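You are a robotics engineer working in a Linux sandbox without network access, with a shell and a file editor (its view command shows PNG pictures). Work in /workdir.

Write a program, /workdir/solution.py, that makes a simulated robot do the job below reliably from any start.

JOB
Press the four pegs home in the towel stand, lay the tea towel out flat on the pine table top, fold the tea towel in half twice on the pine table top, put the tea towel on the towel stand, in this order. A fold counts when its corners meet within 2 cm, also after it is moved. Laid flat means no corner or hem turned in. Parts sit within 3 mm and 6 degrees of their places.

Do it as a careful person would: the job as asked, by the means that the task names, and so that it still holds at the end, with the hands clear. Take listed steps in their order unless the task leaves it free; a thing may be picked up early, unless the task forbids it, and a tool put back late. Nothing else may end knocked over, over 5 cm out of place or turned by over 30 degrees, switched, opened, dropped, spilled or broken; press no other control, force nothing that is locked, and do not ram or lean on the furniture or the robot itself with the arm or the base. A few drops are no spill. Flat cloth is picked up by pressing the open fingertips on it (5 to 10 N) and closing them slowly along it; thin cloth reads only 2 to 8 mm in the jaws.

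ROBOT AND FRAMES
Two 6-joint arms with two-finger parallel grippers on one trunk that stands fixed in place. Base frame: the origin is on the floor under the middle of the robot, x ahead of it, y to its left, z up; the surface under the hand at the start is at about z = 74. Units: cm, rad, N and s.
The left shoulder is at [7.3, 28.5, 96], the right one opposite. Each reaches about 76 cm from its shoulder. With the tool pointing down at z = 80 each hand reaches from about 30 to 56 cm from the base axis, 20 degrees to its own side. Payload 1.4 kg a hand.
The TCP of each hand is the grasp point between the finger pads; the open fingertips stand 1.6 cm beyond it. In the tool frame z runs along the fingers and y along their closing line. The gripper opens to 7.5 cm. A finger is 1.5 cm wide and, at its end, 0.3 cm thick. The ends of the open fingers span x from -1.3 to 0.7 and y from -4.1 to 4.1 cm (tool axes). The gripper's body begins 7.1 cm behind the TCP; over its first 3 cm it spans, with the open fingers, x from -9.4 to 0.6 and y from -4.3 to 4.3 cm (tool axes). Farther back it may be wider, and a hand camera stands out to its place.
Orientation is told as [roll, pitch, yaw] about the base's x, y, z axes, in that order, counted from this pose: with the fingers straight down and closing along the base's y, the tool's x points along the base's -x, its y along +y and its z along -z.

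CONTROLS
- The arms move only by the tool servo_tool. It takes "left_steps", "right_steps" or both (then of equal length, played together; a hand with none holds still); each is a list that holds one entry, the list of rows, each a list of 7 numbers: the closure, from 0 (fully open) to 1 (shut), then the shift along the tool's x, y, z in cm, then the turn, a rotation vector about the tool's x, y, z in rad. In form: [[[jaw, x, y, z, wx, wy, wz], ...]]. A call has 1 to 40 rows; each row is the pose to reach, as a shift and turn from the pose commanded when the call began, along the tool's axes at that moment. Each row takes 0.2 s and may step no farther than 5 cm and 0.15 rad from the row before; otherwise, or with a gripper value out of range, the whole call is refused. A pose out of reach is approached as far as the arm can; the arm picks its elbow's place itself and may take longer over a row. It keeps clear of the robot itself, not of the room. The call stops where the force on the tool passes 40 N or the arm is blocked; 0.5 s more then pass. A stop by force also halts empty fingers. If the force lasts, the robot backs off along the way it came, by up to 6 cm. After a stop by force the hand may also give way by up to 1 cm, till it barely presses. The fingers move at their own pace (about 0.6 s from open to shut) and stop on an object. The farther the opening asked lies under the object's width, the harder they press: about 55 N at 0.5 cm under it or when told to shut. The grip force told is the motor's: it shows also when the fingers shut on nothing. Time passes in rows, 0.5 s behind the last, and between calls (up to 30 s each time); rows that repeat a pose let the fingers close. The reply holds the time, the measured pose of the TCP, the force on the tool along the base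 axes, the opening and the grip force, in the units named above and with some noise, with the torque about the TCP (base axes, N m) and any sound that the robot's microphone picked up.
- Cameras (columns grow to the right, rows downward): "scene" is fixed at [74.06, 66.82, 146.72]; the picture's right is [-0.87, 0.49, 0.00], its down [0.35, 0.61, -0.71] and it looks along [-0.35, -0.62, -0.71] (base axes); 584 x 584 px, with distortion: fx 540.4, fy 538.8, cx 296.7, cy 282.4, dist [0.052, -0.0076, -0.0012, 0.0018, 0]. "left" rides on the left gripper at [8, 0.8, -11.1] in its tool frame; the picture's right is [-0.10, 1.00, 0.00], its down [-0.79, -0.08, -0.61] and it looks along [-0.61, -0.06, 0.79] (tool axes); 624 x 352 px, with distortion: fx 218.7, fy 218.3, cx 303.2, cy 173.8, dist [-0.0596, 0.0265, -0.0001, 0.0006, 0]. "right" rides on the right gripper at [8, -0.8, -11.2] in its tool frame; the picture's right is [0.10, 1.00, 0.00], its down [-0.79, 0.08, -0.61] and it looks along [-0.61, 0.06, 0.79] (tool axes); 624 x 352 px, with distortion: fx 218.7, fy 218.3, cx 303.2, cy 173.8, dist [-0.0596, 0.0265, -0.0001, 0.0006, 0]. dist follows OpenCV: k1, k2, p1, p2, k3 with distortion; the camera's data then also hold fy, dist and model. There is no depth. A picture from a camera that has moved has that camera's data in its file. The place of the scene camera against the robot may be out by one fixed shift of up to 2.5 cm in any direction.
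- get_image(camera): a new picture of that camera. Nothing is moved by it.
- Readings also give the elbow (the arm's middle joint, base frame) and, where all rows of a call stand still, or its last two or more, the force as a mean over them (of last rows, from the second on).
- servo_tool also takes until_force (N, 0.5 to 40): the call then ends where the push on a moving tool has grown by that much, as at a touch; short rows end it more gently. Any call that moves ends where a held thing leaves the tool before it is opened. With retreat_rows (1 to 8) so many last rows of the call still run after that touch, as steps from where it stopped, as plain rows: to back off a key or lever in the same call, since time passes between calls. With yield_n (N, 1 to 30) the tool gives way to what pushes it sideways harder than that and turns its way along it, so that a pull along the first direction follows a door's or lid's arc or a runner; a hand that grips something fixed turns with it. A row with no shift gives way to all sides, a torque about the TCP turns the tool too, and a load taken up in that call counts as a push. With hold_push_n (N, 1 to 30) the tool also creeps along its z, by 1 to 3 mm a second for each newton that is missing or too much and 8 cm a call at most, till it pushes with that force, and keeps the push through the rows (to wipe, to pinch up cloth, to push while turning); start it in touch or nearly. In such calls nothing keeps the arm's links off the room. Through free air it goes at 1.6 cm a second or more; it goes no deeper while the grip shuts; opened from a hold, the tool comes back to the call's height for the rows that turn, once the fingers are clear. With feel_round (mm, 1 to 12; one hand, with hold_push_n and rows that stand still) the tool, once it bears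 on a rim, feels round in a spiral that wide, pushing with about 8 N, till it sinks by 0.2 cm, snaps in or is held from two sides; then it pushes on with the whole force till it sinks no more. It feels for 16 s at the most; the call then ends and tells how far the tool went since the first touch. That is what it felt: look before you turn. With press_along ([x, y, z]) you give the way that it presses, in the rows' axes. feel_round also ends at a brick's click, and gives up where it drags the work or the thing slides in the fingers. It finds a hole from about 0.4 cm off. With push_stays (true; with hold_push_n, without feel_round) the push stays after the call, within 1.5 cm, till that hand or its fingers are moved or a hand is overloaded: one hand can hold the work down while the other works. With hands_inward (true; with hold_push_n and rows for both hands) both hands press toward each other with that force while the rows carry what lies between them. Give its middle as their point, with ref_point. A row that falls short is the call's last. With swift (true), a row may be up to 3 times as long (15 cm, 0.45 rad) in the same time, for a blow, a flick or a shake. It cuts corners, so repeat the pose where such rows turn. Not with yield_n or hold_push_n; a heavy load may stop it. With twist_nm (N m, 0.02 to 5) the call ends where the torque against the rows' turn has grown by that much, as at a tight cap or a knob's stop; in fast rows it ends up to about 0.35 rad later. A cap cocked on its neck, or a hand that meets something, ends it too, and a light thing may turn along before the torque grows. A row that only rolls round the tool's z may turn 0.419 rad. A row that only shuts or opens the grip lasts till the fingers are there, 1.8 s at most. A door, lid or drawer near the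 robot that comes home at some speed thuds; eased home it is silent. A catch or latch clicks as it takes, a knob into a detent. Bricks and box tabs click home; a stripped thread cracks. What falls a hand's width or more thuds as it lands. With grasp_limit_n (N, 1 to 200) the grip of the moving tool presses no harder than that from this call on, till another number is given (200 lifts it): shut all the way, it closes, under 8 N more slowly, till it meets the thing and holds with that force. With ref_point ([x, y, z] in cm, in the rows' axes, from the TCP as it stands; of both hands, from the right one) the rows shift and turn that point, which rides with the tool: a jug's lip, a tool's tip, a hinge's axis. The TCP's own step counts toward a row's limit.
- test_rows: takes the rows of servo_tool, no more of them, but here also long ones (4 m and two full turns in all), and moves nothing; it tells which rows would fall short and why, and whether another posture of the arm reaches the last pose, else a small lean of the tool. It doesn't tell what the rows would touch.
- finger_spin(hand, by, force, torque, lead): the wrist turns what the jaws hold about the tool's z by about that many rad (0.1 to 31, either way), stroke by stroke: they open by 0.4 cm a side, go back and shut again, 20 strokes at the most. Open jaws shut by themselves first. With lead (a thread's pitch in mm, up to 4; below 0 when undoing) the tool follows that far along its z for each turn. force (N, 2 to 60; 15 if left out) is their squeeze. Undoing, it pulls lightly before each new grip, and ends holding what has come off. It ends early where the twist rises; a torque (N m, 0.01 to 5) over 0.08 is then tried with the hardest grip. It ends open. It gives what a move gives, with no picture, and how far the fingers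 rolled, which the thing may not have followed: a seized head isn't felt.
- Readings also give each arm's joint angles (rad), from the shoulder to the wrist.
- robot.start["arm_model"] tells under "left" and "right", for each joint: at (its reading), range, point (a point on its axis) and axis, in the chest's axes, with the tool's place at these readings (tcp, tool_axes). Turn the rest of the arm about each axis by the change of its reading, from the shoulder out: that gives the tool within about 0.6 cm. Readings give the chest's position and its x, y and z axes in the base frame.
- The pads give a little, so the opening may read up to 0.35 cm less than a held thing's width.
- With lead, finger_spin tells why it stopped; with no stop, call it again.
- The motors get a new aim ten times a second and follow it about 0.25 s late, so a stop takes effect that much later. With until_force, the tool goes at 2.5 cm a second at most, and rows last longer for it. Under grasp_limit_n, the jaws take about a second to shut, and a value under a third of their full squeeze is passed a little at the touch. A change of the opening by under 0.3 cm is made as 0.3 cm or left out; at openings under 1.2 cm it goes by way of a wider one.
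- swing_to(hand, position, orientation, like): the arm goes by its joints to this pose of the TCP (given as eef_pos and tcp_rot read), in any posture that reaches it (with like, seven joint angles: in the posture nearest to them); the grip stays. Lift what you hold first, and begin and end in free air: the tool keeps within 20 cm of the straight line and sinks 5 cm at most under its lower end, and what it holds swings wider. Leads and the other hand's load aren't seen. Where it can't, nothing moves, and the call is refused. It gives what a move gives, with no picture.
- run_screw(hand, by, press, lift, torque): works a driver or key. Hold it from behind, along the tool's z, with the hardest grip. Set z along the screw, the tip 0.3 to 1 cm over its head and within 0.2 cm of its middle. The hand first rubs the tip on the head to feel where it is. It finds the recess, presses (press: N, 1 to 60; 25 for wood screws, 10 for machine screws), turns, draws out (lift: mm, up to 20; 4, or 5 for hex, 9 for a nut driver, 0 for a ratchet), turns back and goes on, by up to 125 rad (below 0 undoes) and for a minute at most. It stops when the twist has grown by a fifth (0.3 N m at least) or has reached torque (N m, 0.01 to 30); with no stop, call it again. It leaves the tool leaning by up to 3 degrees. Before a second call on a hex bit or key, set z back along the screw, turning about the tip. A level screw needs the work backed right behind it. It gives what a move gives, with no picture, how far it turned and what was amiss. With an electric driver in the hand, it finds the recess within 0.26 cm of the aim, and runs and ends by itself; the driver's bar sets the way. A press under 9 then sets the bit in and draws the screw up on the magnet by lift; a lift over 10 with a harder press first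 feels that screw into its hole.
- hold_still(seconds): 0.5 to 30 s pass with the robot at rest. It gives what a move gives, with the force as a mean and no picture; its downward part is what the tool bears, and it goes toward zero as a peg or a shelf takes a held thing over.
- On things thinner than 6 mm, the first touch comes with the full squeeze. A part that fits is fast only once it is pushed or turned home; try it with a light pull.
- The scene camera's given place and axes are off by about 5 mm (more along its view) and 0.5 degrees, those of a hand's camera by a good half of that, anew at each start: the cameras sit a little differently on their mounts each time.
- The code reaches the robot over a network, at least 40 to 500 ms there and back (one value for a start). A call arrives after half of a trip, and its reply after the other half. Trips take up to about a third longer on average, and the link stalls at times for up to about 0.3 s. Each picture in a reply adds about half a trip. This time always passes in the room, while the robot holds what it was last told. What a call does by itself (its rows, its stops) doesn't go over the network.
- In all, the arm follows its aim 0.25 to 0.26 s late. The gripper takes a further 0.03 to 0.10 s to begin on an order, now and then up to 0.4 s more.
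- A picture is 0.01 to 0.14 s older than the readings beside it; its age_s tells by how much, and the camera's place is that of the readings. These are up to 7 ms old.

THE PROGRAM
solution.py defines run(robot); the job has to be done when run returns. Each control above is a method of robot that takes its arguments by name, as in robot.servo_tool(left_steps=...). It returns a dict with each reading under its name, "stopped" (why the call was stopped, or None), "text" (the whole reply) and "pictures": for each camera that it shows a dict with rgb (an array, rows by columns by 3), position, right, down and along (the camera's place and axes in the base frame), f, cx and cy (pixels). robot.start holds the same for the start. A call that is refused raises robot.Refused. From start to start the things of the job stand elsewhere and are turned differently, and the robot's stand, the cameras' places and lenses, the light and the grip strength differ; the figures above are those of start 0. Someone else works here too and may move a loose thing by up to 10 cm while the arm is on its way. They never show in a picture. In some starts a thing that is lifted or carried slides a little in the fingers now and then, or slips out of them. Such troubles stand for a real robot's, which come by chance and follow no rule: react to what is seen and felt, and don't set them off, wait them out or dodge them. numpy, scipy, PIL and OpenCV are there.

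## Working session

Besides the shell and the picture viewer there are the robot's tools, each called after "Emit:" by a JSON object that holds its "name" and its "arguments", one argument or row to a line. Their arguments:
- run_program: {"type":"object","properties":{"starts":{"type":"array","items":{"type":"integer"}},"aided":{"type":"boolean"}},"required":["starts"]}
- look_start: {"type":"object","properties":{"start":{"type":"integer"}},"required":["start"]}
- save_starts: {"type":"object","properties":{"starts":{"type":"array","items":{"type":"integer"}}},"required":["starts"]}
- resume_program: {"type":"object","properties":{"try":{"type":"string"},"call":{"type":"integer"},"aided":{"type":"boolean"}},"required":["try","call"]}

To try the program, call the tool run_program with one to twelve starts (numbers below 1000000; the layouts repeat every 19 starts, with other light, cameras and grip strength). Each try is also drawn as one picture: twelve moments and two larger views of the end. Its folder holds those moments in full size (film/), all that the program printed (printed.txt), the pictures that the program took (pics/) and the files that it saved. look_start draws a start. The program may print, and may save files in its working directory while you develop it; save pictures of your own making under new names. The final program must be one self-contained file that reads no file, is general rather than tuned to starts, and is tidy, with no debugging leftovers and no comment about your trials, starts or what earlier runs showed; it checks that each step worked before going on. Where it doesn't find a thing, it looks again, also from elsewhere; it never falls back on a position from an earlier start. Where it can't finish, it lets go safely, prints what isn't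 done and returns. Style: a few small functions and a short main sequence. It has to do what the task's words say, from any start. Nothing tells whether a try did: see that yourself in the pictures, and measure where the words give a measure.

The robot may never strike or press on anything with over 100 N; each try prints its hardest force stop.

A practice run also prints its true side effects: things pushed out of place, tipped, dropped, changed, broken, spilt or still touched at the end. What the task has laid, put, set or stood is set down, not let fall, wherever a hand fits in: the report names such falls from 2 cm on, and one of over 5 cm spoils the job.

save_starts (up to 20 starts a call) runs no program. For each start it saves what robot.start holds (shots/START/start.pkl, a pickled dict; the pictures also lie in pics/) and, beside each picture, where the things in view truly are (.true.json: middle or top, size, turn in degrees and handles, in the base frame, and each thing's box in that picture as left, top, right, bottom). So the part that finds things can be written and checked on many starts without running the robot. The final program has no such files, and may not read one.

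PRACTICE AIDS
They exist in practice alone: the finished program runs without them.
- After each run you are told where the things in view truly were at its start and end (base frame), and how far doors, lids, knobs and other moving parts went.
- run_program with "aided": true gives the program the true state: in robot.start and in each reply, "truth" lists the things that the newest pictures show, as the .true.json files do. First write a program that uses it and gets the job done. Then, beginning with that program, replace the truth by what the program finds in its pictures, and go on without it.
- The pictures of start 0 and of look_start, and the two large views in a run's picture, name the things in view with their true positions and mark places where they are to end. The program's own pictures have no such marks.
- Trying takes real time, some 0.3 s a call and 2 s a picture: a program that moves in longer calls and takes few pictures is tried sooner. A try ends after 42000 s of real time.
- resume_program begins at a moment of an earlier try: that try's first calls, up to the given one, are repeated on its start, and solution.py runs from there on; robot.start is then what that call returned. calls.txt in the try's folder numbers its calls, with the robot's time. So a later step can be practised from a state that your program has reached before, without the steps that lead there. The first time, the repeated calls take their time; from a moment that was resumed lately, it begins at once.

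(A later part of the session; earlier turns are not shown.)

```bash
cd /workdir; cat src/p1_base.py src/p2_view.py src/p3_find.py
```

```text
"""Pegs into the towel stand, tea towel laid flat, folded twice and put on the stand."""
import contextlib
import copy
import itertools
import re
from functools import partial, reduce

import cv2
import numpy as np
from scipy.optimize import least_squares
from scipy.spatial.transform import Rotation

TABLE = 74.0
BOARD = TABLE + 1.7
BOARD_HALF, HOLE_HALF, HOLE_RADIUS = 14.0, 12.25, 0.92
PEG_LENGTH, PEG_RADIUS = 6.0, 0.9
TOWEL_LENGTH, TOWEL_WIDTH = 40.0, 34.0
TRAY = np.array([[4.5, 11, 0], [-4.5, 11, 0], [-4.5, -11, 0], [4.5, -11, 0]])
UP = np.array([0.0, 0.0, 1.0])
DOWN = np.diag([-1.0, 1.0, -1.0])
RANDOM = np.random.default_rng(0)


class Trouble(Exception):
    """A step could not be done."""


# ---------------------------------------------------------------- geometry

def rot(vector):
    return Rotation.from_rotvec(np.array(vector, float)).as_matrix()


def rotvec(matrix):
    return Rotation.from_matrix(matrix).as_rotvec()


def norm(vector):
    return np.linalg.norm(vector, axis=-1)


def unit(vector):
    return vector / (norm(vector)[..., None] + 1e-9)


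def at(point, z):
    return np.array([point[0], point[1], z], float)


def way(degrees):
    """The level direction with this heading."""
    angle = np.radians(degrees)
    return np.stack([np.cos(angle), np.sin(angle), 0 * angle], -1)


def heading(vector):
    return np.degrees(np.arctan2(vector[1], vector[0]))


def motion(pivot, vector):
    """The turn by a rotation vector about pivot, as a 4 x 4 matrix."""
    matrix = np.eye(4)
    matrix[:3, :3] = rot(vector)
    matrix[:3, 3] = pivot - matrix[:3, :3] @ pivot
    return matrix


def moved(matrix, point, axes):
    return matrix[:3, :3] @ point + matrix[:3, 3], matrix[:3, :3] @ axes


def lean(towards, degrees):
    """The turn that swings downward fingers towards a heading."""
    return rot(way(towards - 90.0) * np.radians(degrees))


def hand(facing):
    """Fingers straight down, the hand's camera looking towards this heading."""
    return rot(UP * np.radians(facing)) @ DOWN


# ---------------------------------------------------------------- pictures

class View:
    """A picture with the place of its camera."""

    def __init__(self, picture):
        self.rgb = picture["rgb"].astype(np.float32)
        self.eye = np.array(picture["position"], float)
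        self.axes = np.array([picture[k] for k in ("right", "down", "along")], float)
        self.focal, self.middle = np.array([picture["f"], picture["fy"]]), np.array([picture["cx"], picture["cy"]])
        self.dist = picture["dist"]
        self.hidden = np.zeros(self.rgb.shape[:2], np.uint8)

    def corrected(self, error, shift=0.0):
        view, (eye, axes) = copy.copy(self), moved(error, self.eye, self.axes.T)
        view.eye, view.axes = eye + shift, axes.T
        return view

    def project(self, points):
        local = (np.asarray(points) - self.eye) @ self.axes.T
        depth = np.maximum(local[..., 2], 1e-3)
        x, y = np.clip(local[..., 0] / depth, -3, 3), np.clip(local[..., 1] / depth, -3, 3)
        k1, k2, p1, p2, k3 = self.dist
        r2 = np.minimum(x * x + y * y, 3.5)
        gain = 1 + r2 * (k1 + r2 * (k2 + r2 * k3))
        u = x * gain + 2 * p1 * x * y + p2 * (r2 + 2 * x * x)
        v = y * gain + 2 * p2 * x * y + p1 * (r2 + 2 * y * y)
        return np.stack([u, v], -1) * self.focal + self.middle

    def slide(self, points, z):
        """The points moved along their lines of sight to the height z."""
        rays = np.asarray(points) - self.eye
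        return self.eye + rays * (z - self.eye[2]) / rays[..., 2:]

    def hide(self, points, margin=7):
        """Marks the convex hull of the points as not to be looked at."""
        hull = cv2.convexHull(np.round(self.project(points)).astype(np.int32))
        cv2.fillConvexPoly(self.hidden, hull, 1)
        cv2.polylines(self.hidden, [hull], True, 1, margin)

    def tones(self, blur):
        """The blurred colours over the brightness around them; not a number where hidden."""
        around = cv2.blur(cv2.blur(self.rgb.mean(2), (31, 31)), (31, 31)) + 20
        tones = cv2.GaussianBlur(self.rgb, (0, 0), blur) / around[..., None]
        tones[self.hidden > 0] = np.nan
        return tones


def sample(image, pixels):
    pixels = pixels.astype(np.float32)
    return cv2.remap(image, pixels[..., 0], pixels[..., 1], cv2.INTER_LINEAR, borderValue=(np.nan,) * 4)


def edge_merit(view, outlines, merit, blur):
    """How well each point of each convex outline lies on an edge; merit judges the tones inside and outside."""
    pixels, tones = view.project(outlines), view.tones(blur)
    outward = unit(np.gradient(pixels, axis=1)[..., ::-1] * [1, -1])
    sense = np.sign(((pixels - pixels.mean(1, keepdims=True)) * outward).sum((1, 2)))
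    outward *= 1.4 * blur * sense[:, None, None]
    return np.nan_to_num(merit(sample(tones, pixels - outward), sample(tones, pixels + outward)))


def search(score, guess, spread, blur, count):
    """Searches guess +- spread for the values with the best score, in ever less blur. Gives them and their score."""
    guess, spread = np.array(guess, float), np.array(spread, float)
    tries = guess + spread * RANDOM.uniform(-1, 1, (count, len(guess)))
    for width in np.geomspace(blur, 0.8, 9):
        scores = score(tries, width)
        best = tries[np.argsort(-scores)[:24]]
        pick = RANDOM.integers(0, len(best), (3, 600))
        tries = best[pick[0] // 2] + 0.6 * (best[pick[1]] - best[pick[2]])
        tries += 0.008 * width * spread * RANDOM.normal(size=tries.shape)
        tries = np.clip(np.r_[best, tries], guess - spread, guess + spread)
    return best[0], scores.max()


def fit(view, outline, merit, guess, spread, blur=2.0, count=3000):
    """The values within guess +- spread whose outline lies best on edges, and their merit."""
    found = search(lambda v, width: edge_merit(view, outline(v), merit, width).mean(1), guess, spread, blur, count)
    note(view, outline(found[0][None])[0], found[1], found[0])
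    return found


def black_inside(inside, outside):
    return np.tanh(np.maximum(0.8 - inside.sum(-1) / (outside.sum(-1) + 1e-3), 0) / 0.3)


def browner_inside(inside, outside):
    return np.tanh((outside - inside) @ [-0.1, 0.6, 0.5] / 0.2)


def any_edge(inside, outside):
    return np.tanh(norm(outside - inside) / 0.4)


def note(*a):
    pass


# ---------------------------------------------------------------- finding the stand and the pegs

def square(stand, half, z):
    """The corners of a square about the middle of a stand, which is given as x, y and heading."""
    return at(stand, z) + half * np.sqrt(2) * way(stand[2] + 45 + 90 * np.arange(4.0))


def on_board(values, points):
    """Points given about the middle of a board's top, for each row of values: x, y, z, heading and two tilts."""
    axes = Rotation.from_euler("zxy", values[:, 3:], degrees=True).as_matrix()
    return values[:, None, :3] + points @ axes.swapaxes(1, 2)


def fit_board(view, tilt):
    """The place of the stand's board as a view shows it, seemingly tilted by up to tilt; or None."""
    out = way(np.repeat(90 * np.arange(4.0), 14))
    rim = BOARD_HALF * out + np.tile(np.linspace(-1, 1, 14), 4)[:, None] * (BOARD_HALF - 0.7) * np.cross(UP, out)

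    def outline(v):
        top = on_board(v, rim)
        facing = ((view.eye - top) * (on_board(v, rim + out) - top)).sum(-1) > 0
        return top - (BOARD - TABLE) * facing[..., None] * UP

    found, _ = fit(view, outline, browner_inside, [54, 32, BOARD, 0, 0, 0], [17, 24, 0, 47, 0, 0], blur=6, count=9000)
    for blur in (4, 2):
        found, merit = fit(view, outline, browner_inside, found, [2.5, 2.5, 3, 5, tilt, tilt], blur)
    return found if merit > 0.4 else None


def find_stand(view):
    """The stand's x, y and heading, or None."""
    found = fit_board(view, 0)
    return None if found is None else np.r_[view.slide(found[:3], BOARD)[:2], found[3]]


def find_hole(view, guess, spread, least=0.45):
    """The middle of a hole near guess and at its height, or None."""
    rim = guess + HOLE_RADIUS * way(np.arange(0, 360, 10.0))
    shift, merit = fit(view, lambda v: rim + v[:, None], black_inside, [0, 0, 0], [spread, spread, 0], blur=1.5)
    return guess + shift if merit > least else None


def peg_outline(eye, middles, axes):
    """Outlines of pegs with these middles and directions."""
    axes = np.broadcast_to(unit(axes), middles.shape)
    side = PEG_RADIUS * unit(np.cross(axes, eye - middles))
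    near, half = np.cross(side, axes), PEG_LENGTH / 2 - 0.05
    level = ((eye - middles) * axes).sum(1)[:, None]
    angles = np.linspace(0.25, np.pi - 0.25, 9)[:, None, None]
    run = np.linspace(0.4 - half, half - 0.4, 11)[:, None, None]
    parts = []
    for end in (1, -1):
        bulge = end * np.sign(level + end * half) * near
        parts += [end * (side * np.cos(angles) - half * axes) + bulge * np.sin(angles), end * (run * axes - side)]
    return middles[:, None] + np.concatenate(parts).swapaxes(0, 1)


def peg_edge(inside, outside):
    """An edge with bare wood inside it."""
    red, green, blue = np.moveaxis(inside / (inside.sum(-1, keepdims=True) + 0.1), -1, 0)
    return any_edge(inside, outside) * np.clip((red - blue) / 0.06, 0, 1) * np.clip((0.2 - red + green) / 0.05, 0, 1)


def find_standing_peg(view, foot, spread, count=3000, least=0.3):
    """The foot of an upright peg within spread of foot and at its height, or None."""
    def outline(v):
        return peg_outline(view.eye, v, UP)

    rise = PEG_LENGTH / 2 * UP
    middle, _ = fit(view, outline, peg_edge, foot + rise, at(spread * np.ones(2), 0), count=count)
    middle, merit = fit(view, outline, peg_edge, middle, [0.6, 0.6, 0.6], blur=1.2, count=1000)
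    return at(middle, foot[2]) if merit > least else None


def find_changes(view, before, count):
    """The places in the left arm's part of the table where a view differs most from an earlier one."""
    grid = np.array([[(x, y, TABLE + 1) for x in np.arange(30.5, 66, 0.4)] for y in np.arange(-11, 56, 0.4)])
    change = np.nan_to_num(sample(np.log((view.rgb + 30) / (before.rgb + 30)), view.project(grid)))
    change = cv2.GaussianBlur(norm(cv2.GaussianBlur(change - np.median(change, (0, 1)), (0, 0), 1)), (0, 0), 3)
    for _ in range(count):
        place = grid.reshape(-1, 3)[change.argmax()]
        log('  changed', place, change.max())
        if change.max() > 0.2:
            yield place
        change[norm(grid - place) < 6] = 0


def lit_peg_edge(inside, outside):
    """A peg's edge, counting less if it may as well be the edge of its shadow."""
    return peg_edge(inside, outside) * np.where(inside.sum(-1) > outside.sum(-1), 1.2, 0.55)


def find_stray_peg(views, place):
    """A peg near place that the views agree on: the foot of a standing one, the middle and way of a lying one."""
    def sighted(height, direction, merit):
        def score(v, blur):
            return np.mean([edge_merit(view, peg_outline(view.eye, v[:, :3], direction(v[:, 3])), merit, blur)
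                            for view in views], (0, 2))

        found, best = search(score, [*(place + height * UP), 0], [4.5, 4.5, 0, 90], 2.0, 20000)
        log('  hypothesis', height, found, best)
        return best, found[:3], direction(found[3])

    standing, lying = sighted(PEG_LENGTH / 2, lambda _: UP, peg_edge), sighted(PEG_RADIUS, way, lit_peg_edge)
    return (at(standing[1], place[2]) if standing[0] > max(lying[0], 0.22) else None,
            lying[1:] if lying[0] > max(standing[0], 0.22) else None)


def find_foot(view, foot):
    """Where the foot of the upright peg in the fingers shows, near the given place; that place if it doesn't."""
    rim = np.roll(peg_outline(view.eye, (foot + PEG_LENGTH / 2 * UP)[None], UP)[0], 2, axis=0)[:13]
    shift, merit = fit(view, lambda v: rim + v[:, None], any_edge, [0, 0, 0], [0.7, 0.7, 0], blur=1.5, count=1000)
    return foot + shift if merit > 0.2 else foot


def find_miss(view, foot, hole):
    """The way from a peg's foot on the board to the hole under it, by the black crescent beside the foot."""
    away = unit(at(foot - view.eye, 0))
    axes, patch = np.array([away, np.cross(UP, away)]), np.float32([[3, 3], [3, -3], [-3, -3], [-3, 3]])
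    corners = view.project(foot + patch @ axes).astype(np.float32)
    grid = np.stack(np.meshgrid(*map(np.arange, corners.min(0).round(), corners.max(0))), -1).astype(np.float32)
    u, v = np.moveaxis(cv2.perspectiveTransform(grid, cv2.getPerspectiveTransform(corners, patch)), -1, 0).astype(float)
    guess, distance = axes @ (hole - foot), away @ (foot - view.eye)
    used = ((np.hypot(u - guess[0], v - guess[1]) < 1.45) | (np.hypot(u, v) < 1.3)) & (u < 0.7)
    grey = sample(view.rgb.mean(2), grid)[used]
    grey, shade = grey / np.median(grey), np.exp(-(v / 0.7) ** 2)

    def drawn(edge, blur):
        return cv2.GaussianBlur(np.clip(0.5 - edge / (np.hypot(*np.gradient(edge)) + 1e-6), 0, 1), (0, 0), blur)

    def misfit(x):
        du, dv = u - x[0], v - x[1]
        peg_rim = np.hypot(np.minimum(du, 0), dv) - PEG_RADIUS * (1 + np.maximum(du, 0) / distance)
        peg = drawn(peg_rim, x[4])
        board = 1 - drawn(np.minimum(peg_rim, np.hypot(du - x[2], dv - x[3]) - HOLE_RADIUS), x[4])
        tones = [peg * k for k in (1, v, v * v, shade)] + [board * k for k in (1, u, v, v * v, shade, u * shade)]
        tones, rest = np.stack(tones, -1)[used], grey - 0.13 * (1 - board - peg)[used]
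        return np.r_[tones @ np.linalg.lstsq(tones, rest, rcond=None)[0] - rest, 2 * x[:2], 2 * (x[4] - 0.8)]

    bounds = [-1, -1, -3, -3, 0.4], [1, 1, 3, 3, 1.5]
    best = min((least_squares(misfit, [0, 0, *np.clip(start, -2, 2), 0.8], bounds=bounds, loss="soft_l1", f_scale=0.1,
                              x_scale=0.1, max_nfev=25) for start in (guess, [-0.3, 0.3], [-0.3, -0.3])),
               key=lambda result: result.cost)
    chamfer = 0.17 * min(distance / (view.eye - foot)[2], 1.6)
    log('   fit', best.x, best.cost)
    return (best.x[2:4] + [chamfer, 0]) @ axes
```

```bash
cd /workdir; cat src/p4_cloth.py src/p5_arm.py
```

```text
# ---------------------------------------------------------------- finding the towel and room to fold it

def redness(view, points):
    """How much redder than the rest of the view it is at these points; not a number where they aren't seen."""
    red, green, blue = np.moveaxis(cv2.GaussianBlur(view.rgb, (0, 0), 0.6) + 12, -1, 0)
    image = np.where(view.hidden, np.nan, np.log(red * blue / green ** 2))
    washed_out = (red > 257) & (green < 200)
    return sample((image - np.nanpercentile(image, 30)) * (1 + 0.8 * np.float32(washed_out)), view.project(points))


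def towel_rim(views, middle, half, pitch):
    """The outline of the largest red patch within half of middle and at its height, and which points of it are sure.

    Later views fill in what the first one doesn't show."""
    steps = np.arange(-half, half, pitch)
    grid = middle + np.stack([*np.meshgrid(steps, steps), np.zeros((len(steps), len(steps)))], -1)
    red = reduce(lambda old, new: np.where(np.isnan(old), new, old), [redness(view, grid) for view in views])
    stripes = cv2.getStructuringElement(cv2.MORPH_ELLIPSE, (int(3.8 / pitch) | 1,) * 2)
    limit = max(0.5 * np.median(np.append(red[red > 0.3], 0.3)), 0.24)
    mask = cv2.morphologyEx(cv2.medianBlur(np.uint8(red > limit), 3), cv2.MORPH_CLOSE, stripes)
    patches = cv2.findContours(mask, cv2.RETR_EXTERNAL, cv2.CHAIN_APPROX_NONE)[0]
    columns, rows = max(patches, key=cv2.contourArea, default=np.zeros((0, 1, 2), int))[:, 0].T
    unseen = cv2.dilate(np.uint8(np.isnan(red)), np.ones((7, 7)), borderValue=1)
    return grid[rows, columns], unseen[rows, columns] == 0


def matched(view, first, z):
    """The view pitched a little, so that the towel shows in it where it does in the first one."""
    grid = np.array([[(x, y, z) for x in range(30, 110)] for y in range(-45, 45)], float)
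    red = np.minimum(redness(first, grid), 0.5)
    views = [view.corrected(motion(view.eye, angle * view.axes[0])) for angle in np.linspace(-0.06, 0.06, 17)]
    misfits = [np.nan_to_num(abs(np.minimum(redness(view, grid), 0.5) - red), nan=0.05).mean() for view in views]
    return views[np.argmin(misfits)]


def find_towel(views, z):
    """The towel's corners, anticlockwise from the near left one, and the area it covers; or None."""
    rim, sure = towel_rim(views, np.array([62, 0, z]), 58, 0.2)
    if len(rim) < 200 or not sure.all():
        return None
    corners = rim[(rim @ way(135 + 90 * np.arange(4)).T).argmax(0)]
    for k in 3 * [0, 1, 2, 3]:
        corners[k] = rim[(rim @ np.cross(corners[k - 3] - corners[k - 1], UP)).argmax()]
    nearest = np.argmin((corners + np.roll(corners, -1, 0))[:, 0])
    return np.roll(corners, -nearest, 0), cv2.contourArea(np.float32(rim[:, :2]))


def find_corner(view, guess, inward, spread=4.0):
    """The tip of a corner within spread of guess and at its height, with the cloth lying towards inward; or None."""
    rim, sure = towel_rim([view], guess, spread + 8, 0.08)
    depths = np.where(norm(rim - guess) < spread + 0.5, rim @ way(inward), np.inf)
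    if not np.isfinite(depths).any():
        return None
    close = norm(rim - rim[depths.argmin()]) < 1
    tip = rim[close & (depths < depths.min() + 0.2)].mean(0)
    return tip if sure[close].all() and norm(tip - guess) < spread else None


def corner_heading(view, tip, guess):
    """The heading from a corner's tip into the cloth, midway between its hems."""
    spokes = towel_rim([view], tip, 10, 0.08)[0] - tip
    angles = (heading(spokes[abs(norm(spokes) - 3.2) < 0.6].T) - guess + 180) % 360 - 180
    return guess + (np.percentile(angles, [20, 80]).mean() if len(angles) else 0)


def find_tray(view):
    """The corners of the empty tray, or None."""
    rim = np.concatenate([np.linspace(a, b, 14)[1:-1] for a, b in zip(TRAY, np.roll(TRAY, -1, 0))])
    found, merit = fit(view, lambda v: on_board(v, rim), black_inside, [40, -27, TABLE + 1, 0, 0, 0],
                       [10, 15, 0, 25, 0, 0], blur=5, count=9000)
    return on_board(found[None], TRAY)[0] if merit > 0.2 else None


def find_edge(view, guess, inward, spread):
    """The point across from guess on the table's edge, with the table lying towards inward; or None."""
    line = at(guess, TABLE) + np.r_[np.arange(-12, 13)[:, None] * way(inward + 90), [60 * way(inward)]]
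    found, merit = fit(view, lambda v: line + v[:, None] * way(inward),
                       lambda inside, outside: black_inside(outside, inside), [0], [spread], count=200)
    return at(guess, TABLE) + (found[0] + 0.2) * way(inward) if merit > 0.25 else None


# ---------------------------------------------------------------- the arms

FINGER, OPENING, FULL_STRETCH = 1.6, 7.5, 51.45
STIFFNESS = 1900.0, 7800.0, 7800.0


class Arm:
    """One arm. A pose is a pair of the TCP's place and the tool's axes, corrected for the wrist's measured twist."""

    def __init__(self, robot, side):
        self.robot, self.side, self.state = robot, side, robot.start
        self.root = at(robot.start["arm_model"][side]["point"][0], robot.start["chest position"][2])
        self.twist, self.jaw = np.zeros(3), float(self.width() < 7)
        self.command, self.adrift, self.sounds = self.reading(), False, ""

    def width(self):
        return self.state[self.side + "_gripper_width"]

    def reading(self):
        turn = Rotation.from_euler("xyz", self.state[self.side + "_tcp_rot"]).as_matrix() @ DOWN
        return np.array(self.state[self.side + "_eef_pos"], float), turn

    def joints(self, point, turn):
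        """For a pose: the places of shoulder, wrist and hub, and the axes of the two joints between the last two."""
        hub = point - 16.55 * turn[:, 2] - 4.4 * turn[:, 0]
        out = unit(at(hub - self.root, 0))
        across = np.cross(UP, out)
        down = unit(turn[:, 2] - across * (turn[:, 2] @ across))
        return self.root + 2 * out, hub - 7.4 * down, hub, across, np.cross(across, down)

    def spare_reach(self, point, turn):
        shoulder, wrist = self.joints(*self.as_read(point, turn))[:2]
        return FULL_STRETCH - norm(wrist - shoulder)

    def reaches(self, point, turn, margin=1.5):
        point, turn = self.as_read(point, turn)
        shoulder, wrist, hub, across, back = self.joints(point, turn)
        span, out = min(norm(wrist - shoulder), 51.5), np.cross(across, UP)
        forearm = np.arctan2((wrist - shoulder)[2], (wrist - shoulder) @ out) - np.arccos((span - 62 / span) / 50.4)
        pitch = np.arctan2((hub - wrist) @ out, (wrist - hub)[2])
        return span < FULL_STRETCH - margin and forearm - pitch < 0.17 and back @ turn[:, 0] > np.cos(2.0)

    def error(self, point, turn, twist):
        """What takes a pose as read to the true one if the wrist's joints are off by twist.

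        The readings are right in place, though not in angle, for fingers that point straight down ahead."""
        def bend(point, turn):
            _, wrist, hub, across, back = self.joints(point, turn)
            return motion(wrist, twist[1] * across) @ motion(hub, twist[0] * back + twist[2] * turn[:, 2])

        ahead, error = self.root + [35, 0, -15], bend(point, turn)
        error[:3, 3] += ahead - moved(bend(ahead, DOWN), ahead, DOWN)[0]
        return error

    def as_true(self, point, turn):
        return moved(self.error(point, turn, self.twist), point, turn)

    def as_read(self, point, turn):
        pose = point, turn
        for _ in range(2):
            pose = moved(np.linalg.inv(self.error(*pose, self.twist)), point, turn)
        return pose

    def pose(self):
        return self.as_true(*self.reading())

    def tip(self):
        point, turn = self.pose()
        return point + FINGER * turn[:, 2]

    def goal(self):
        return self.as_true(*self.command)

    def outward(self, point, tilt):
        """The pose at point whose fingers lean away from the shoulder by tilt."""
        facing = heading(np.asarray(point) - self.root)
        return np.array(point, float), lean(facing, tilt) @ hand(facing)

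    def least_tilt(self, point, least=5):
        return next((tilt for tilt in range(least, 60, 2)
                     if self.reaches(*self.outward(point, tilt), np.interp(tilt, [30, 40], [2.6, 1.5]))), 60)

    def placed(self, tip, turn, towards=None, margins=(2.5, 1.0)):
        """The pose with the fingertips at tip, turned so but leaning as much as the reach asks for."""
        towards = heading(tip - self.root) if towards is None else towards
        for margin, tilt in itertools.product(margins, sorted(range(-30, 70, 2), key=abs)):
            if self.reaches(*tip_at(tip, lean(towards, tilt) @ turn), margin):
                return tip_at(tip, lean(towards, tilt) @ turn)
        return tip_at(tip, turn)

    def can_take(self, *poses):
        """Whether the arm gets through these poses without meeting the robot."""
        rows = copy.copy(self).rows(poses, [])
        return "would fall short" not in self.robot.test_rows(**{self.side + "_steps": rows})["text"]

    def pressing(self, point, turn, force):
        """The pose to command so that the soft joints press straight down with force at this pose."""
        shoulder, wrist = self.joints(point, turn)[:2]
        pose = point, turn
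        for pivot, stiffness in zip((wrist, self.state[self.side + "_elbow"], shoulder), STIFFNESS):
            pose = moved(motion(pivot, np.cross(point - pivot, -force * UP) / stiffness), *pose)
        return pose

    def rows(self, poses, jaws):
        (origin, axes), rows = self.command, []
        for k, pose in enumerate(poses):
            point, turn = self.command = self.as_read(*pose)
            self.jaw = jaws[k] if k < len(jaws) else self.jaw
            rows.append([self.jaw, *(axes.T @ (point - origin)), *rotvec(axes.T @ turn)])
        return [rows]

    def move(self, *poses, **options):
        move({self: poses}, **options)

    def grip(self, jaw):
        self.move(self.goal(), jaw=jaw)

    def shift(self, vector, **options):
        point, turn = self.goal()
        self.move((point + vector, turn), **options)

    def anchor(self):
        """In free air: makes the commanded pose known again after a call that was cut short."""
        if self.adrift:
            point, turn = self.command
            with contextlib.suppress(self.robot.Refused):
                self.state = self.robot.swing_to(
                    hand=self.side, position=list(point), like=self.state[self.side + "_joint angles"],
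                    orientation=list(Rotation.from_matrix(turn @ DOWN).as_euler("xyz")))
                self.adrift = False

    def make_way(self):
        """Goes out to its side, so that the other arm can work in the middle."""
        self.move(self.outward(at([32, 1.3 * self.root[1]], 96), 5))
        self.anchor()

    def look(self):
        self.state = self.robot.hold_still(seconds=0.5)
        view = View(self.robot.get_image(camera=self.side)["pictures"][self.side])
        point, turn = self.reading()
        parts = [itertools.product((-9, -0.2), (-5.3, 5.3), (-7, -10))]
        for side in (-1, 1):
            inner = side * self.width() / 2
            parts.append([*itertools.product((-1.3, 0.8), (inner, inner + side * 0.4), [1.8]),
                          *itertools.product((-4, 0.8), (inner, inner + side * 2.6), [-6]),
                          *itertools.product((-9, 0.5), (inner - side * 2, inner + side * 2.6), [-7.5])])
        for part in parts:
            view.hide(point + np.array(list(part)) @ turn.T)
        self.view = view.corrected(self.error(point, turn, self.twist))
        return self.view


def play(paths, jaws=None, **options):
    """Runs one row for each pose of each arm's path, with the jaws listed for it. Gives the rows left, and why."""
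    count = max(map(len, paths.values()))
    for first in range(0, count, 40):
        steps = {arm.side + "_steps": arm.rows(path[first:first + 40], (jaws or {}).get(arm, [])[first:])
                 for arm, path in paths.items()}
        reply = next(iter(paths)).robot.servo_tool(**steps, **options)
        for arm in paths:
            arm.state = reply
            arm.sounds += reply.get("heard") or ""
        why = reply["stopped"] or " ".join(f"{key}: {reply[key]}" for key in reply if "out of reach" in key)
        if why:
            row = re.search(r"row (\d+)", why)
            done = first + int(row[1] if row else 1)
            for arm, path in paths.items():
                short = re.search(arm.side + r" hand out of reach.*?short by ([\d.]+)", why)
                cut_short = reply["stopped"] or short and float(short[1]) > 0.3
                arm.command, arm.adrift = arm.reading() if cut_short else arm.as_read(*path[:done][-1]), True
            return max(count - done, 1), why
    return 0, None


def tip_at(tip, turn):
    return tip - FINGER * turn[:, 2], turn


def between(first, last, share):
    return first[0] + share * (last[0] - first[0]), first[1] @ rot(share * rotvec(first[1].T @ last[1]))


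def move(stations, jaw=None, step=4.0, rest=1, patience=3):
    """Takes the arms together through their lists of poses, in straight lines; goes on after a harmless stop."""
    paths = {arm: [arm.goal()] for arm in stations}
    for poses in zip(*stations.values()):
        legs = [(path[-1], pose) for path, pose in zip(paths.values(), poses)]
        count = 1 + int(max(max(norm(b[0] - a[0]) / step, norm(rotvec(a[1].T @ b[1])) / 0.13) for a, b in legs))
        for path, leg in zip(paths.values(), legs):
            path += [between(*leg, (i + 1) / count) for i in range(count)]
    left, why = play({arm: path[1:] + path[-1:] * rest for arm, path in paths.items()},
                     None if jaw is None else {arm: [jaw] for arm in paths})
    if why and max(norm(arm.goal()[0] - path[-1][0]) for arm, path in paths.items()) + 2 * ("reach" not in why) > 1:
        patience -= 1 if "reach" in why or "left the tool" in why else 2
        if patience < 0:
            raise Trouble(why)
        move({arm: path[-max(left - rest, 1):] for arm, path in paths.items()}, None, step + 0.1, rest, patience)


def together(*stations, **options):
    """Moves the arms through stations that each give a pose for every arm."""
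    move({arm: [station[arm] for station in stations] for arm in stations[0]}, **options)
```

```bash
cd /workdir; cat src/p6_cell.py src/p7_pegs.py src/p9_main.py
```

```text
# ---------------------------------------------------------------- the workplace

class Cell:
    """Both arms, the scene camera and what is known of the stand."""

    def __init__(self, robot):
        self.robot, self.left, self.right = robot, Arm(robot, "left"), Arm(robot, "right")
        self.scene_error, self.stand = (np.eye(4), np.zeros(3)), None

    def scene(self):
        return View(self.robot.get_image(camera="scene")["pictures"]["scene"]).corrected(*self.scene_error)

    def park(self, *arms, jaw=None):
        move({arm: [arm.outward(at([29, 0.85 * arm.root[1]], 99), 10)] for arm in arms}, jaw)
        for arm in arms:
            arm.anchor()

    def stand_views(self):
        yield self.scene()
        for place, tilt in (([30, 26, 104], 20), ([36, 42, 106], 25), ([38, 14, 102], 20)):
            self.left.move(self.left.outward(place, tilt))
            yield self.left.look()

    def locate_stand(self):
        for view in self.stand_views():
            self.stand = find_stand(view)
            if self.stand is not None:
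                return self.stand
        raise Trouble("the stand is not to be seen")


def sight_holes(view, tilt):
    board = fit_board(view, tilt)
    guesses = [] if board is None else on_board(board[None], square([0, 0, 0], HOLE_HALF, 0))[0]
    holes = [find_hole(view, guess, 1.6, least=0.25) for guess in guesses]
    return np.array([hole for hole in holes if hole is not None]).reshape(-1, 3)


def solve_mounts(stand, sightings):
    """Fits the stand, a twist for each of the three cameras and a shift for each picture to the holes seen."""
    def misses(values):
        holes = square(values[:3], HOLE_HALF, BOARD)
        twists, shifts = values[3:12].reshape(3, 3), values[12:].reshape(-1, 3)
        errors = [twists / [[0.008], [0.07], [0.07]]]
        for (camera, error, view, seen), shift in zip(sightings, shifts):
            nearest = holes[norm(seen[:, None] - square(stand, HOLE_HALF, BOARD)).argmin(1)]
            errors += [(view.corrected(error(twists[camera]), shift).project(nearest) - view.project(seen)) / 0.5,
                       shift / (0.3 if camera else 1.5)]
        return np.concatenate([np.ravel(error) for error in errors])

    result = least_squares(misses, np.r_[stand, np.zeros(9 + 3 * len(sightings))], loss="soft_l1", x_scale="jac")
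    log('shifts', result.x[15:])
    return result.x[:3], result.x[3:12].reshape(3, 3), result.x[12:15], result.cost


def calibrate(cell):
    """Measures from the stand's holes how the scene camera and the wrists truly sit."""
    left, right = cell.left, cell.right
    for veer in (0, -14, 14):
        cell.park(left, right, jaw=1.0)
        stand, sightings = cell.locate_stand(), []
        for arm, place, tilt in ((right, [35, stand[1] - 32, 100], 32), (right, [42, stand[1] - 29, 94], 42),
                                 (left, [30, stand[1] - 9, 101], 17), (left, [35, stand[1] + 10, 97], 20)):
            if arm is left:
                cell.park(right)
            facing = heading(at(stand, 0) - place) + veer
            arm.move((np.array(place), lean(facing, tilt) @ hand(facing)))
            view = arm.look()
            sightings.append((1 + (arm is right), partial(arm.error, *arm.reading()), view, sight_holes(view, 8)))
        cell.park(left)
        view = cell.scene()
        sightings.insert(0, (0, partial(motion, view.eye), view, sight_holes(view, 0)))
        stand, twists, shift, cost = solve_mounts(stand, sightings)
        counts = [len(sighting[3]) for sighting in sightings]
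        log("calibration", stand, np.degrees(twists), shift, cost, counts, truth('towel stand')[:1] and truth('towel stand')[0]['centre'])
        if cost < 45 and min(sum(counts[1:3]), sum(counts[3:])) >= 5:
            cell.stand, cell.scene_error = stand, (motion(view.eye, twists[0]), shift)
            left.twist, right.twist = twists[1:]
            return
    raise Trouble("the cameras could not be matched to the stand")


def log(*a):
    pass


# ---------------------------------------------------------------- the pegs

GRIP_HEIGHT = 4.0
TRAY_FLOOR = TABLE + 0.4
RELAY = np.array([40.0, -4.0, TABLE])


def holds_peg(arm):
    return arm.jaw == 1 and 1.4 < arm.width() < 2.1


def check_peg(arm):
    if not holds_peg(arm):
        raise Trouble("the peg is not in the fingers")


def over_peg(arm, foot, height, tilt):
    """The pose that puts the middle of the pads on the upright through foot, so high above it."""
    point, turn = arm.outward(foot + height * UP, tilt)
    return point + 0.45 * turn[:, 0], turn


def take_standing_peg(arm, foot, tilt, trust=0.75):
    """Grips an upright peg, with so much trust in the range given against the range seen."""
    feet, out = [foot], unit(at(foot - arm.root, 0))
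    for height, spread in ((11.5, 2.6), (8.0, 1.0)):
        arm.move(over_peg(arm, feet[-1], height, tilt), jaw=0.5)
        feet.append(find_standing_peg(arm.look(), feet[-1], spread, least=0.18))
        if feet[-1] is None:
            raise Trouble("the peg is no longer where it was")
    expected, median = feet[0], np.median(feet, axis=0)
    foot = feet[-1] if norm(feet[-1] - median) < 0.6 else median
    log('peg seen', (foot - expected) @ out, (foot - expected) @ np.cross(UP, out), tilt, pegs_near(arm))
    if norm(foot - expected) < 2.8:
        foot = foot + trust * ((expected - foot) @ out) * out
    point, turn = over_peg(arm, foot, GRIP_HEIGHT, tilt)
    arm.move((point, turn), step=2)
    settle({arm: point + FINGER * turn[:, 2]}, (1, 1, 0), steps=2)
    arm.grip(1.0)
    point, turn = arm.pose()
    arm.peg = (turn.T @ (foot - point)) * [1, 0, 1], arm.outward(RELAY, tilt)[1]


def carrying(arm, drop, foot, tilt):
    """The pose that brings the held peg's foot, at drop in the tool's axes, to this place."""
    check_peg(arm)
    turn = arm.outward(foot, tilt)[1]
    return foot - turn @ drop, turn


def stand_peg(arm):
    """Stands the held peg between the two hands."""
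    check_peg(arm)
    drop, turn = arm.peg
    arm.move((RELAY + 3 * UP - turn @ drop, turn), step=2.5)
    arm.move((RELAY - 0.7 * UP - turn @ drop, turn), step=1)
    arm.grip(0.5)
    arm.shift(8 * UP, step=2)


def peg_in_tray(arm):
    for place in ([41, -24], [41, -35], [45, -29], [42, -15]):
        arm.move(arm.outward(at(place, 92), -4), jaw=0.5)
        foot = find_standing_peg(arm.look(), at(place, TRAY_FLOOR), np.array([7.5, 10]), count=12000, least=0.62)
        if foot is not None:
            return foot
    raise Trouble("no peg is to be seen")


def fetch_peg(cell):
    """The right hand brings a peg from the tray to the left one. Gives its foot."""
    arm = cell.right
    take_standing_peg(arm, peg_in_tray(arm), 5, trust=0)
    arm.shift(7 * UP, step=2)
    arm.move((at(RELAY, arm.goal()[0][2]), arm.peg[1]), step=2.5)
    stand_peg(arm)
    cell.park(arm)
    return RELAY


def stand_up(arm, middle, along):
    """Takes a lying peg near one end with leaning fingers, and leans them the other way to stand it up."""
    facing = heading(along if along @ (middle - arm.root) > 0 else -along)
    tip = middle - 0.75 * way(facing) - 0.45 * UP
    turn = arm.placed(tip + 3 * UP, lean(facing, 38) @ hand(facing), margins=[1.5])[1]
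    arm.move(arm.placed(tip + 9 * UP, turn), tip_at(tip + 2 * UP, turn), jaw=0.25, step=2.5)
    settle({arm: tip}, (1, 1, 0))
    point = at(arm.goal()[0], tip_at(tip, turn)[0][2] - 0.2)
    arm.move(arm.pressing(point, turn, 3), step=1)
    arm.grip(1.0)
    (point, turn), sideways = arm.pose(), heading(RELAY - arm.root) + 115
    foot = middle + (PEG_LENGTH / 2 - 0.4) * way(facing)
    upright = rot(UP * np.radians(sideways - facing)) @ lean(facing, -90) @ turn
    arm.peg = (turn.T @ (foot - point)) * [1, 0, 1], upright
    arm.move(arm.placed(arm.tip() + 7 * UP, turn), arm.outward(RELAY + 9 * UP, 15), step=2.5)
    log('lifted', arm.width(), arm.peg[0], pegs_near(arm))
    stand_peg(arm)


def recover_peg(cell, before, hole):
    """Looks for a peg that got away where the scene has changed, and stands it up. Gives its foot, or None."""
    arm, view, holes = cell.left, cell.scene(), square(cell.locate_stand(), HOLE_HALF, BOARD)
    for place in find_changes(view, before, 3):
        on_stand = cv2.pointPolygonTest(np.float32(holes[:, :2]), tuple(place[:2]), True) > HOLE_HALF - BOARD_HALF
        place, facing, views = at(place, BOARD if on_stand else TABLE), heading(place - arm.root), []
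        for veer in (25, -25):
            arm.move(arm.placed(place + 8 * UP - 10 * way(facing + veer), hand(facing + veer)), jaw=0.0)
            views.append(arm.look())
        standing, lying = find_stray_peg(views, place)
        log('change', place, standing, lying, pegs_near(arm))
        if lying is not None:
            cell.right.make_way()
            stand_up(arm, *lying)
            cell.park(arm, cell.right)
            return RELAY
        if standing is not None and norm(np.delete(holes, hole, 0) - standing).min() > 3:
            return standing
    cell.park(arm)
    return None


def held_foot(arm, drop):
    point, turn = arm.pose()
    return point + turn @ drop


def touch_down(arm, point, turn):
    """Comes down on point always by the same way, so that friction and play in the joints leave the same error."""
    out, aside = unit(at(point - arm.root, 0)), turn[:, 1]
    arm.move((at(arm.goal()[0], point[2] + 2.4), turn), (point + 2.6 * UP - 1.5 * out + 1.3 * aside, turn),
             (point + 1.3 * UP, turn), (point + 0.6 * UP, turn), (point - 0.1 * UP, turn),
             arm.pressing(point - 0.3 * UP, turn, 3.0), step=1.6)


def press_home(arm, turn, level):
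    """Tries the peg with a light push and, if it sinks under level, presses until it snaps. Tells whether it is in."""
    start, arm.sounds = arm.pose()[0], ""
    for force in (13, 22, 31):
        with contextlib.suppress(Trouble):
            arm.move(arm.pressing(start - 0.5 * UP, turn, force), step=2.5, rest=2, patience=0)
        z = arm.pose()[0][2]
        arm.move(arm.pressing(at(start, level - 0.8), turn, 1.0), step=3)
        log("press", force, z - level, arm.pose()[0][2] - level)
        if "snap" in arm.sounds or arm.pose()[0][2] > level - 0.35:
            break
    return "snap" in arm.sounds or arm.pose()[0][2] < level - 0.35


def work_peg_in(arm, drop, hole, tilt):
    """Sets the held peg a little beyond the hole, sees the miss, and corrects it until the peg goes home."""
    level, first, aims, presses, out = 0, hole, [], 0, unit(at(hole - arm.root, 0))
    point, turn = carrying(arm, drop, hole + 0.9 * out, tilt)
    for _ in range(10):
        touch_down(arm, point, turn)
        foot, height = held_foot(arm, drop), arm.pose()[0][2]
        miss = find_miss(arm.look(), foot, at(hole, foot[2]))
        level, hole = max(level, height), foot + miss
        log("peck", miss, 'foot', foot - first, 'hole', hole - first, 'land', arm.pose()[0] - point, arm.width(), pegs_near(arm))
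        if holds_peg(arm) and (height < level - 0.15 or norm(miss) < 0.22):
            presses += 1
            if press_home(arm, turn, level):
                return True
        if presses == 3 or not holds_peg(arm):
            break
        if norm((hole - first)[:2]) > 1.3:
            hole, miss = first, at(first - foot, 0) + 0.5 * out
        hidden_behind_peg = miss @ out > 0.07
        aims.append(point + miss + 0.15 * hidden_behind_peg * out)
        point = np.mean(aims[-2:], axis=0)
    return False


def insert_peg(cell, foot, hole):
    arm = cell.left
    tilt = arm.least_tilt(hole + (GRIP_HEIGHT + 2.5) * UP, 10)
    take_standing_peg(arm, foot, tilt)
    arm.shift(4 * UP, step=2)
    point, turn = arm.pose()
    drop = turn.T @ (find_foot(arm.look(), held_foot(arm, arm.peg[0])) - point)
    log("held", drop, tilt, pegs_near(arm))
    out = unit(at(hole - arm.root, 0))
    above = carrying(arm, drop, hole + 5.5 * UP - (tilt - 10) / 12 * out, tilt)
    arm.move(carrying(arm, drop, hole + 2.5 * UP + 5 * unit(at(RELAY - hole, 0)) - (tilt - 10) / 12 * out, tilt), above, step=2.5)
    hole = find_hole(arm.look(), hole, 2.5)
    if hole is not None:
        arm.move(carrying(arm, drop, hole + 2.5 * UP, tilt))
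        hole = find_hole(arm.look(), hole, 1.2)
    if hole is None or not work_peg_in(arm, drop, hole, tilt):
        arm.move((at(arm.goal()[0], above[0][2]), arm.goal()[1]), carrying(arm, drop, RELAY + 7 * UP, tilt))
        stand_peg(arm)
        raise Trouble("the peg did not go into its hole")
    for regrips_left in (2, 1, 0):
        arm.grip(0.5)
        arm.move((arm.goal()[0] + 3 * UP - out, above[1]), above, step=2)
        if "snap" in arm.sounds:
            break
        if not regrips_left:
            print("A peg is pressed into its hole but was not heard to snap home.")
            break
        log('REGRIP')
        take_standing_peg(arm, hole - 0.6 * UP, tilt)
        press_home(arm, arm.goal()[1], arm.pose()[0][2] + 0.5)
    arm.look(); log('DONE', pegs_near(arm))
    cell.park(arm)


def press_pegs(cell):
    """The right hand brings each peg from the tray to the left one, which fills the farthest hole first."""
    for hole in np.argsort(-norm(square(cell.stand, HOLE_HALF, BOARD) - RELAY)):
        before = cell.scene()
        for attempt in range(5):
            try:
                foot = recover_peg(cell, before, hole) if attempt else None
                foot = fetch_peg(cell) if foot is None else foot
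                insert_peg(cell, foot, square(cell.locate_stand(), HOLE_HALF, BOARD)[hole])
                break
            except Trouble as trouble:
                log('RETRY', trouble)
                stand_back(cell)
        else:
            raise Trouble("a peg could not be brought into its hole")


# ---------------------------------------------------------------- the job

def put_towel_down(cell):
    """Trails what the hands hold of the towel down on the table."""
    arms = [arm for arm in (cell.left, cell.right) if holds_cloth(arm)]
    if arms and norm(arms[0].tip() - arms[-1].tip()) > 24:
        shake_out(cell)
    elif arms:
        middle = np.mean([arm.tip() for arm in arms], axis=0)
        path = ([at(RELAY + 12 * way(0), middle[2]), RELAY + [4, 0, 3]] if middle[2] > TABLE + 8
                else [at(middle, TABLE + 2.5) + 4 * unit(at(RELAY - middle, 0))])
        together(*({arm: arm.placed(arm.tip() - middle + place, arm.goal()[1]) for arm in arms} for place in path), step=2)


def raise_hand(arm):
    """Opens the hand unless it holds a peg, and takes it up, from under the table's edge by way of a step back."""
    if not holds_peg(arm):
        arm.grip(min(arm.jaw, 0.5))
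    tip, turn = arm.tip(), arm.pose()[1]
    tip = tip - 4 * (tip[2] < TABLE - 0.5) * unit(at(turn[:, 2], 0))
    arm.move(tip_at(tip, turn), arm.placed(at(tip, max(tip[2], TABLE + 13)), turn), step=2)


def stand_back(cell):
    """Puts down what the hands hold and takes them out of the way, as far as that can be done."""
    steps = [partial(put_towel_down, cell)]
    steps += [partial(step, arm) for step in (raise_hand, stand_peg, cell.park) for arm in (cell.right, cell.left)]
    for step in steps:
        with contextlib.suppress(Trouble, cell.robot.Refused):
            step()


def run(robot):
    cell = Cell(robot)
    to_do = [("press the four pegs home", [calibrate, press_pegs]),
             ("lay the towel out flat", [find_room, lay_flat]),
             ("fold it in half", [fold_once]),
             ("fold it in half again", [fold_again]),
             ("put it on the stand", [put_on_stand])]
    try:
        while to_do:
            for step in to_do[0][1]:
                step(cell)
            to_do.pop(0)
    except (Trouble, robot.Refused) as trouble:
        log('GAVE UP', trouble)
        stand_back(cell)
        print(f"Stopped because {trouble}. Not done: {'; '.join(name for name, _ in to_do)}.")
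```

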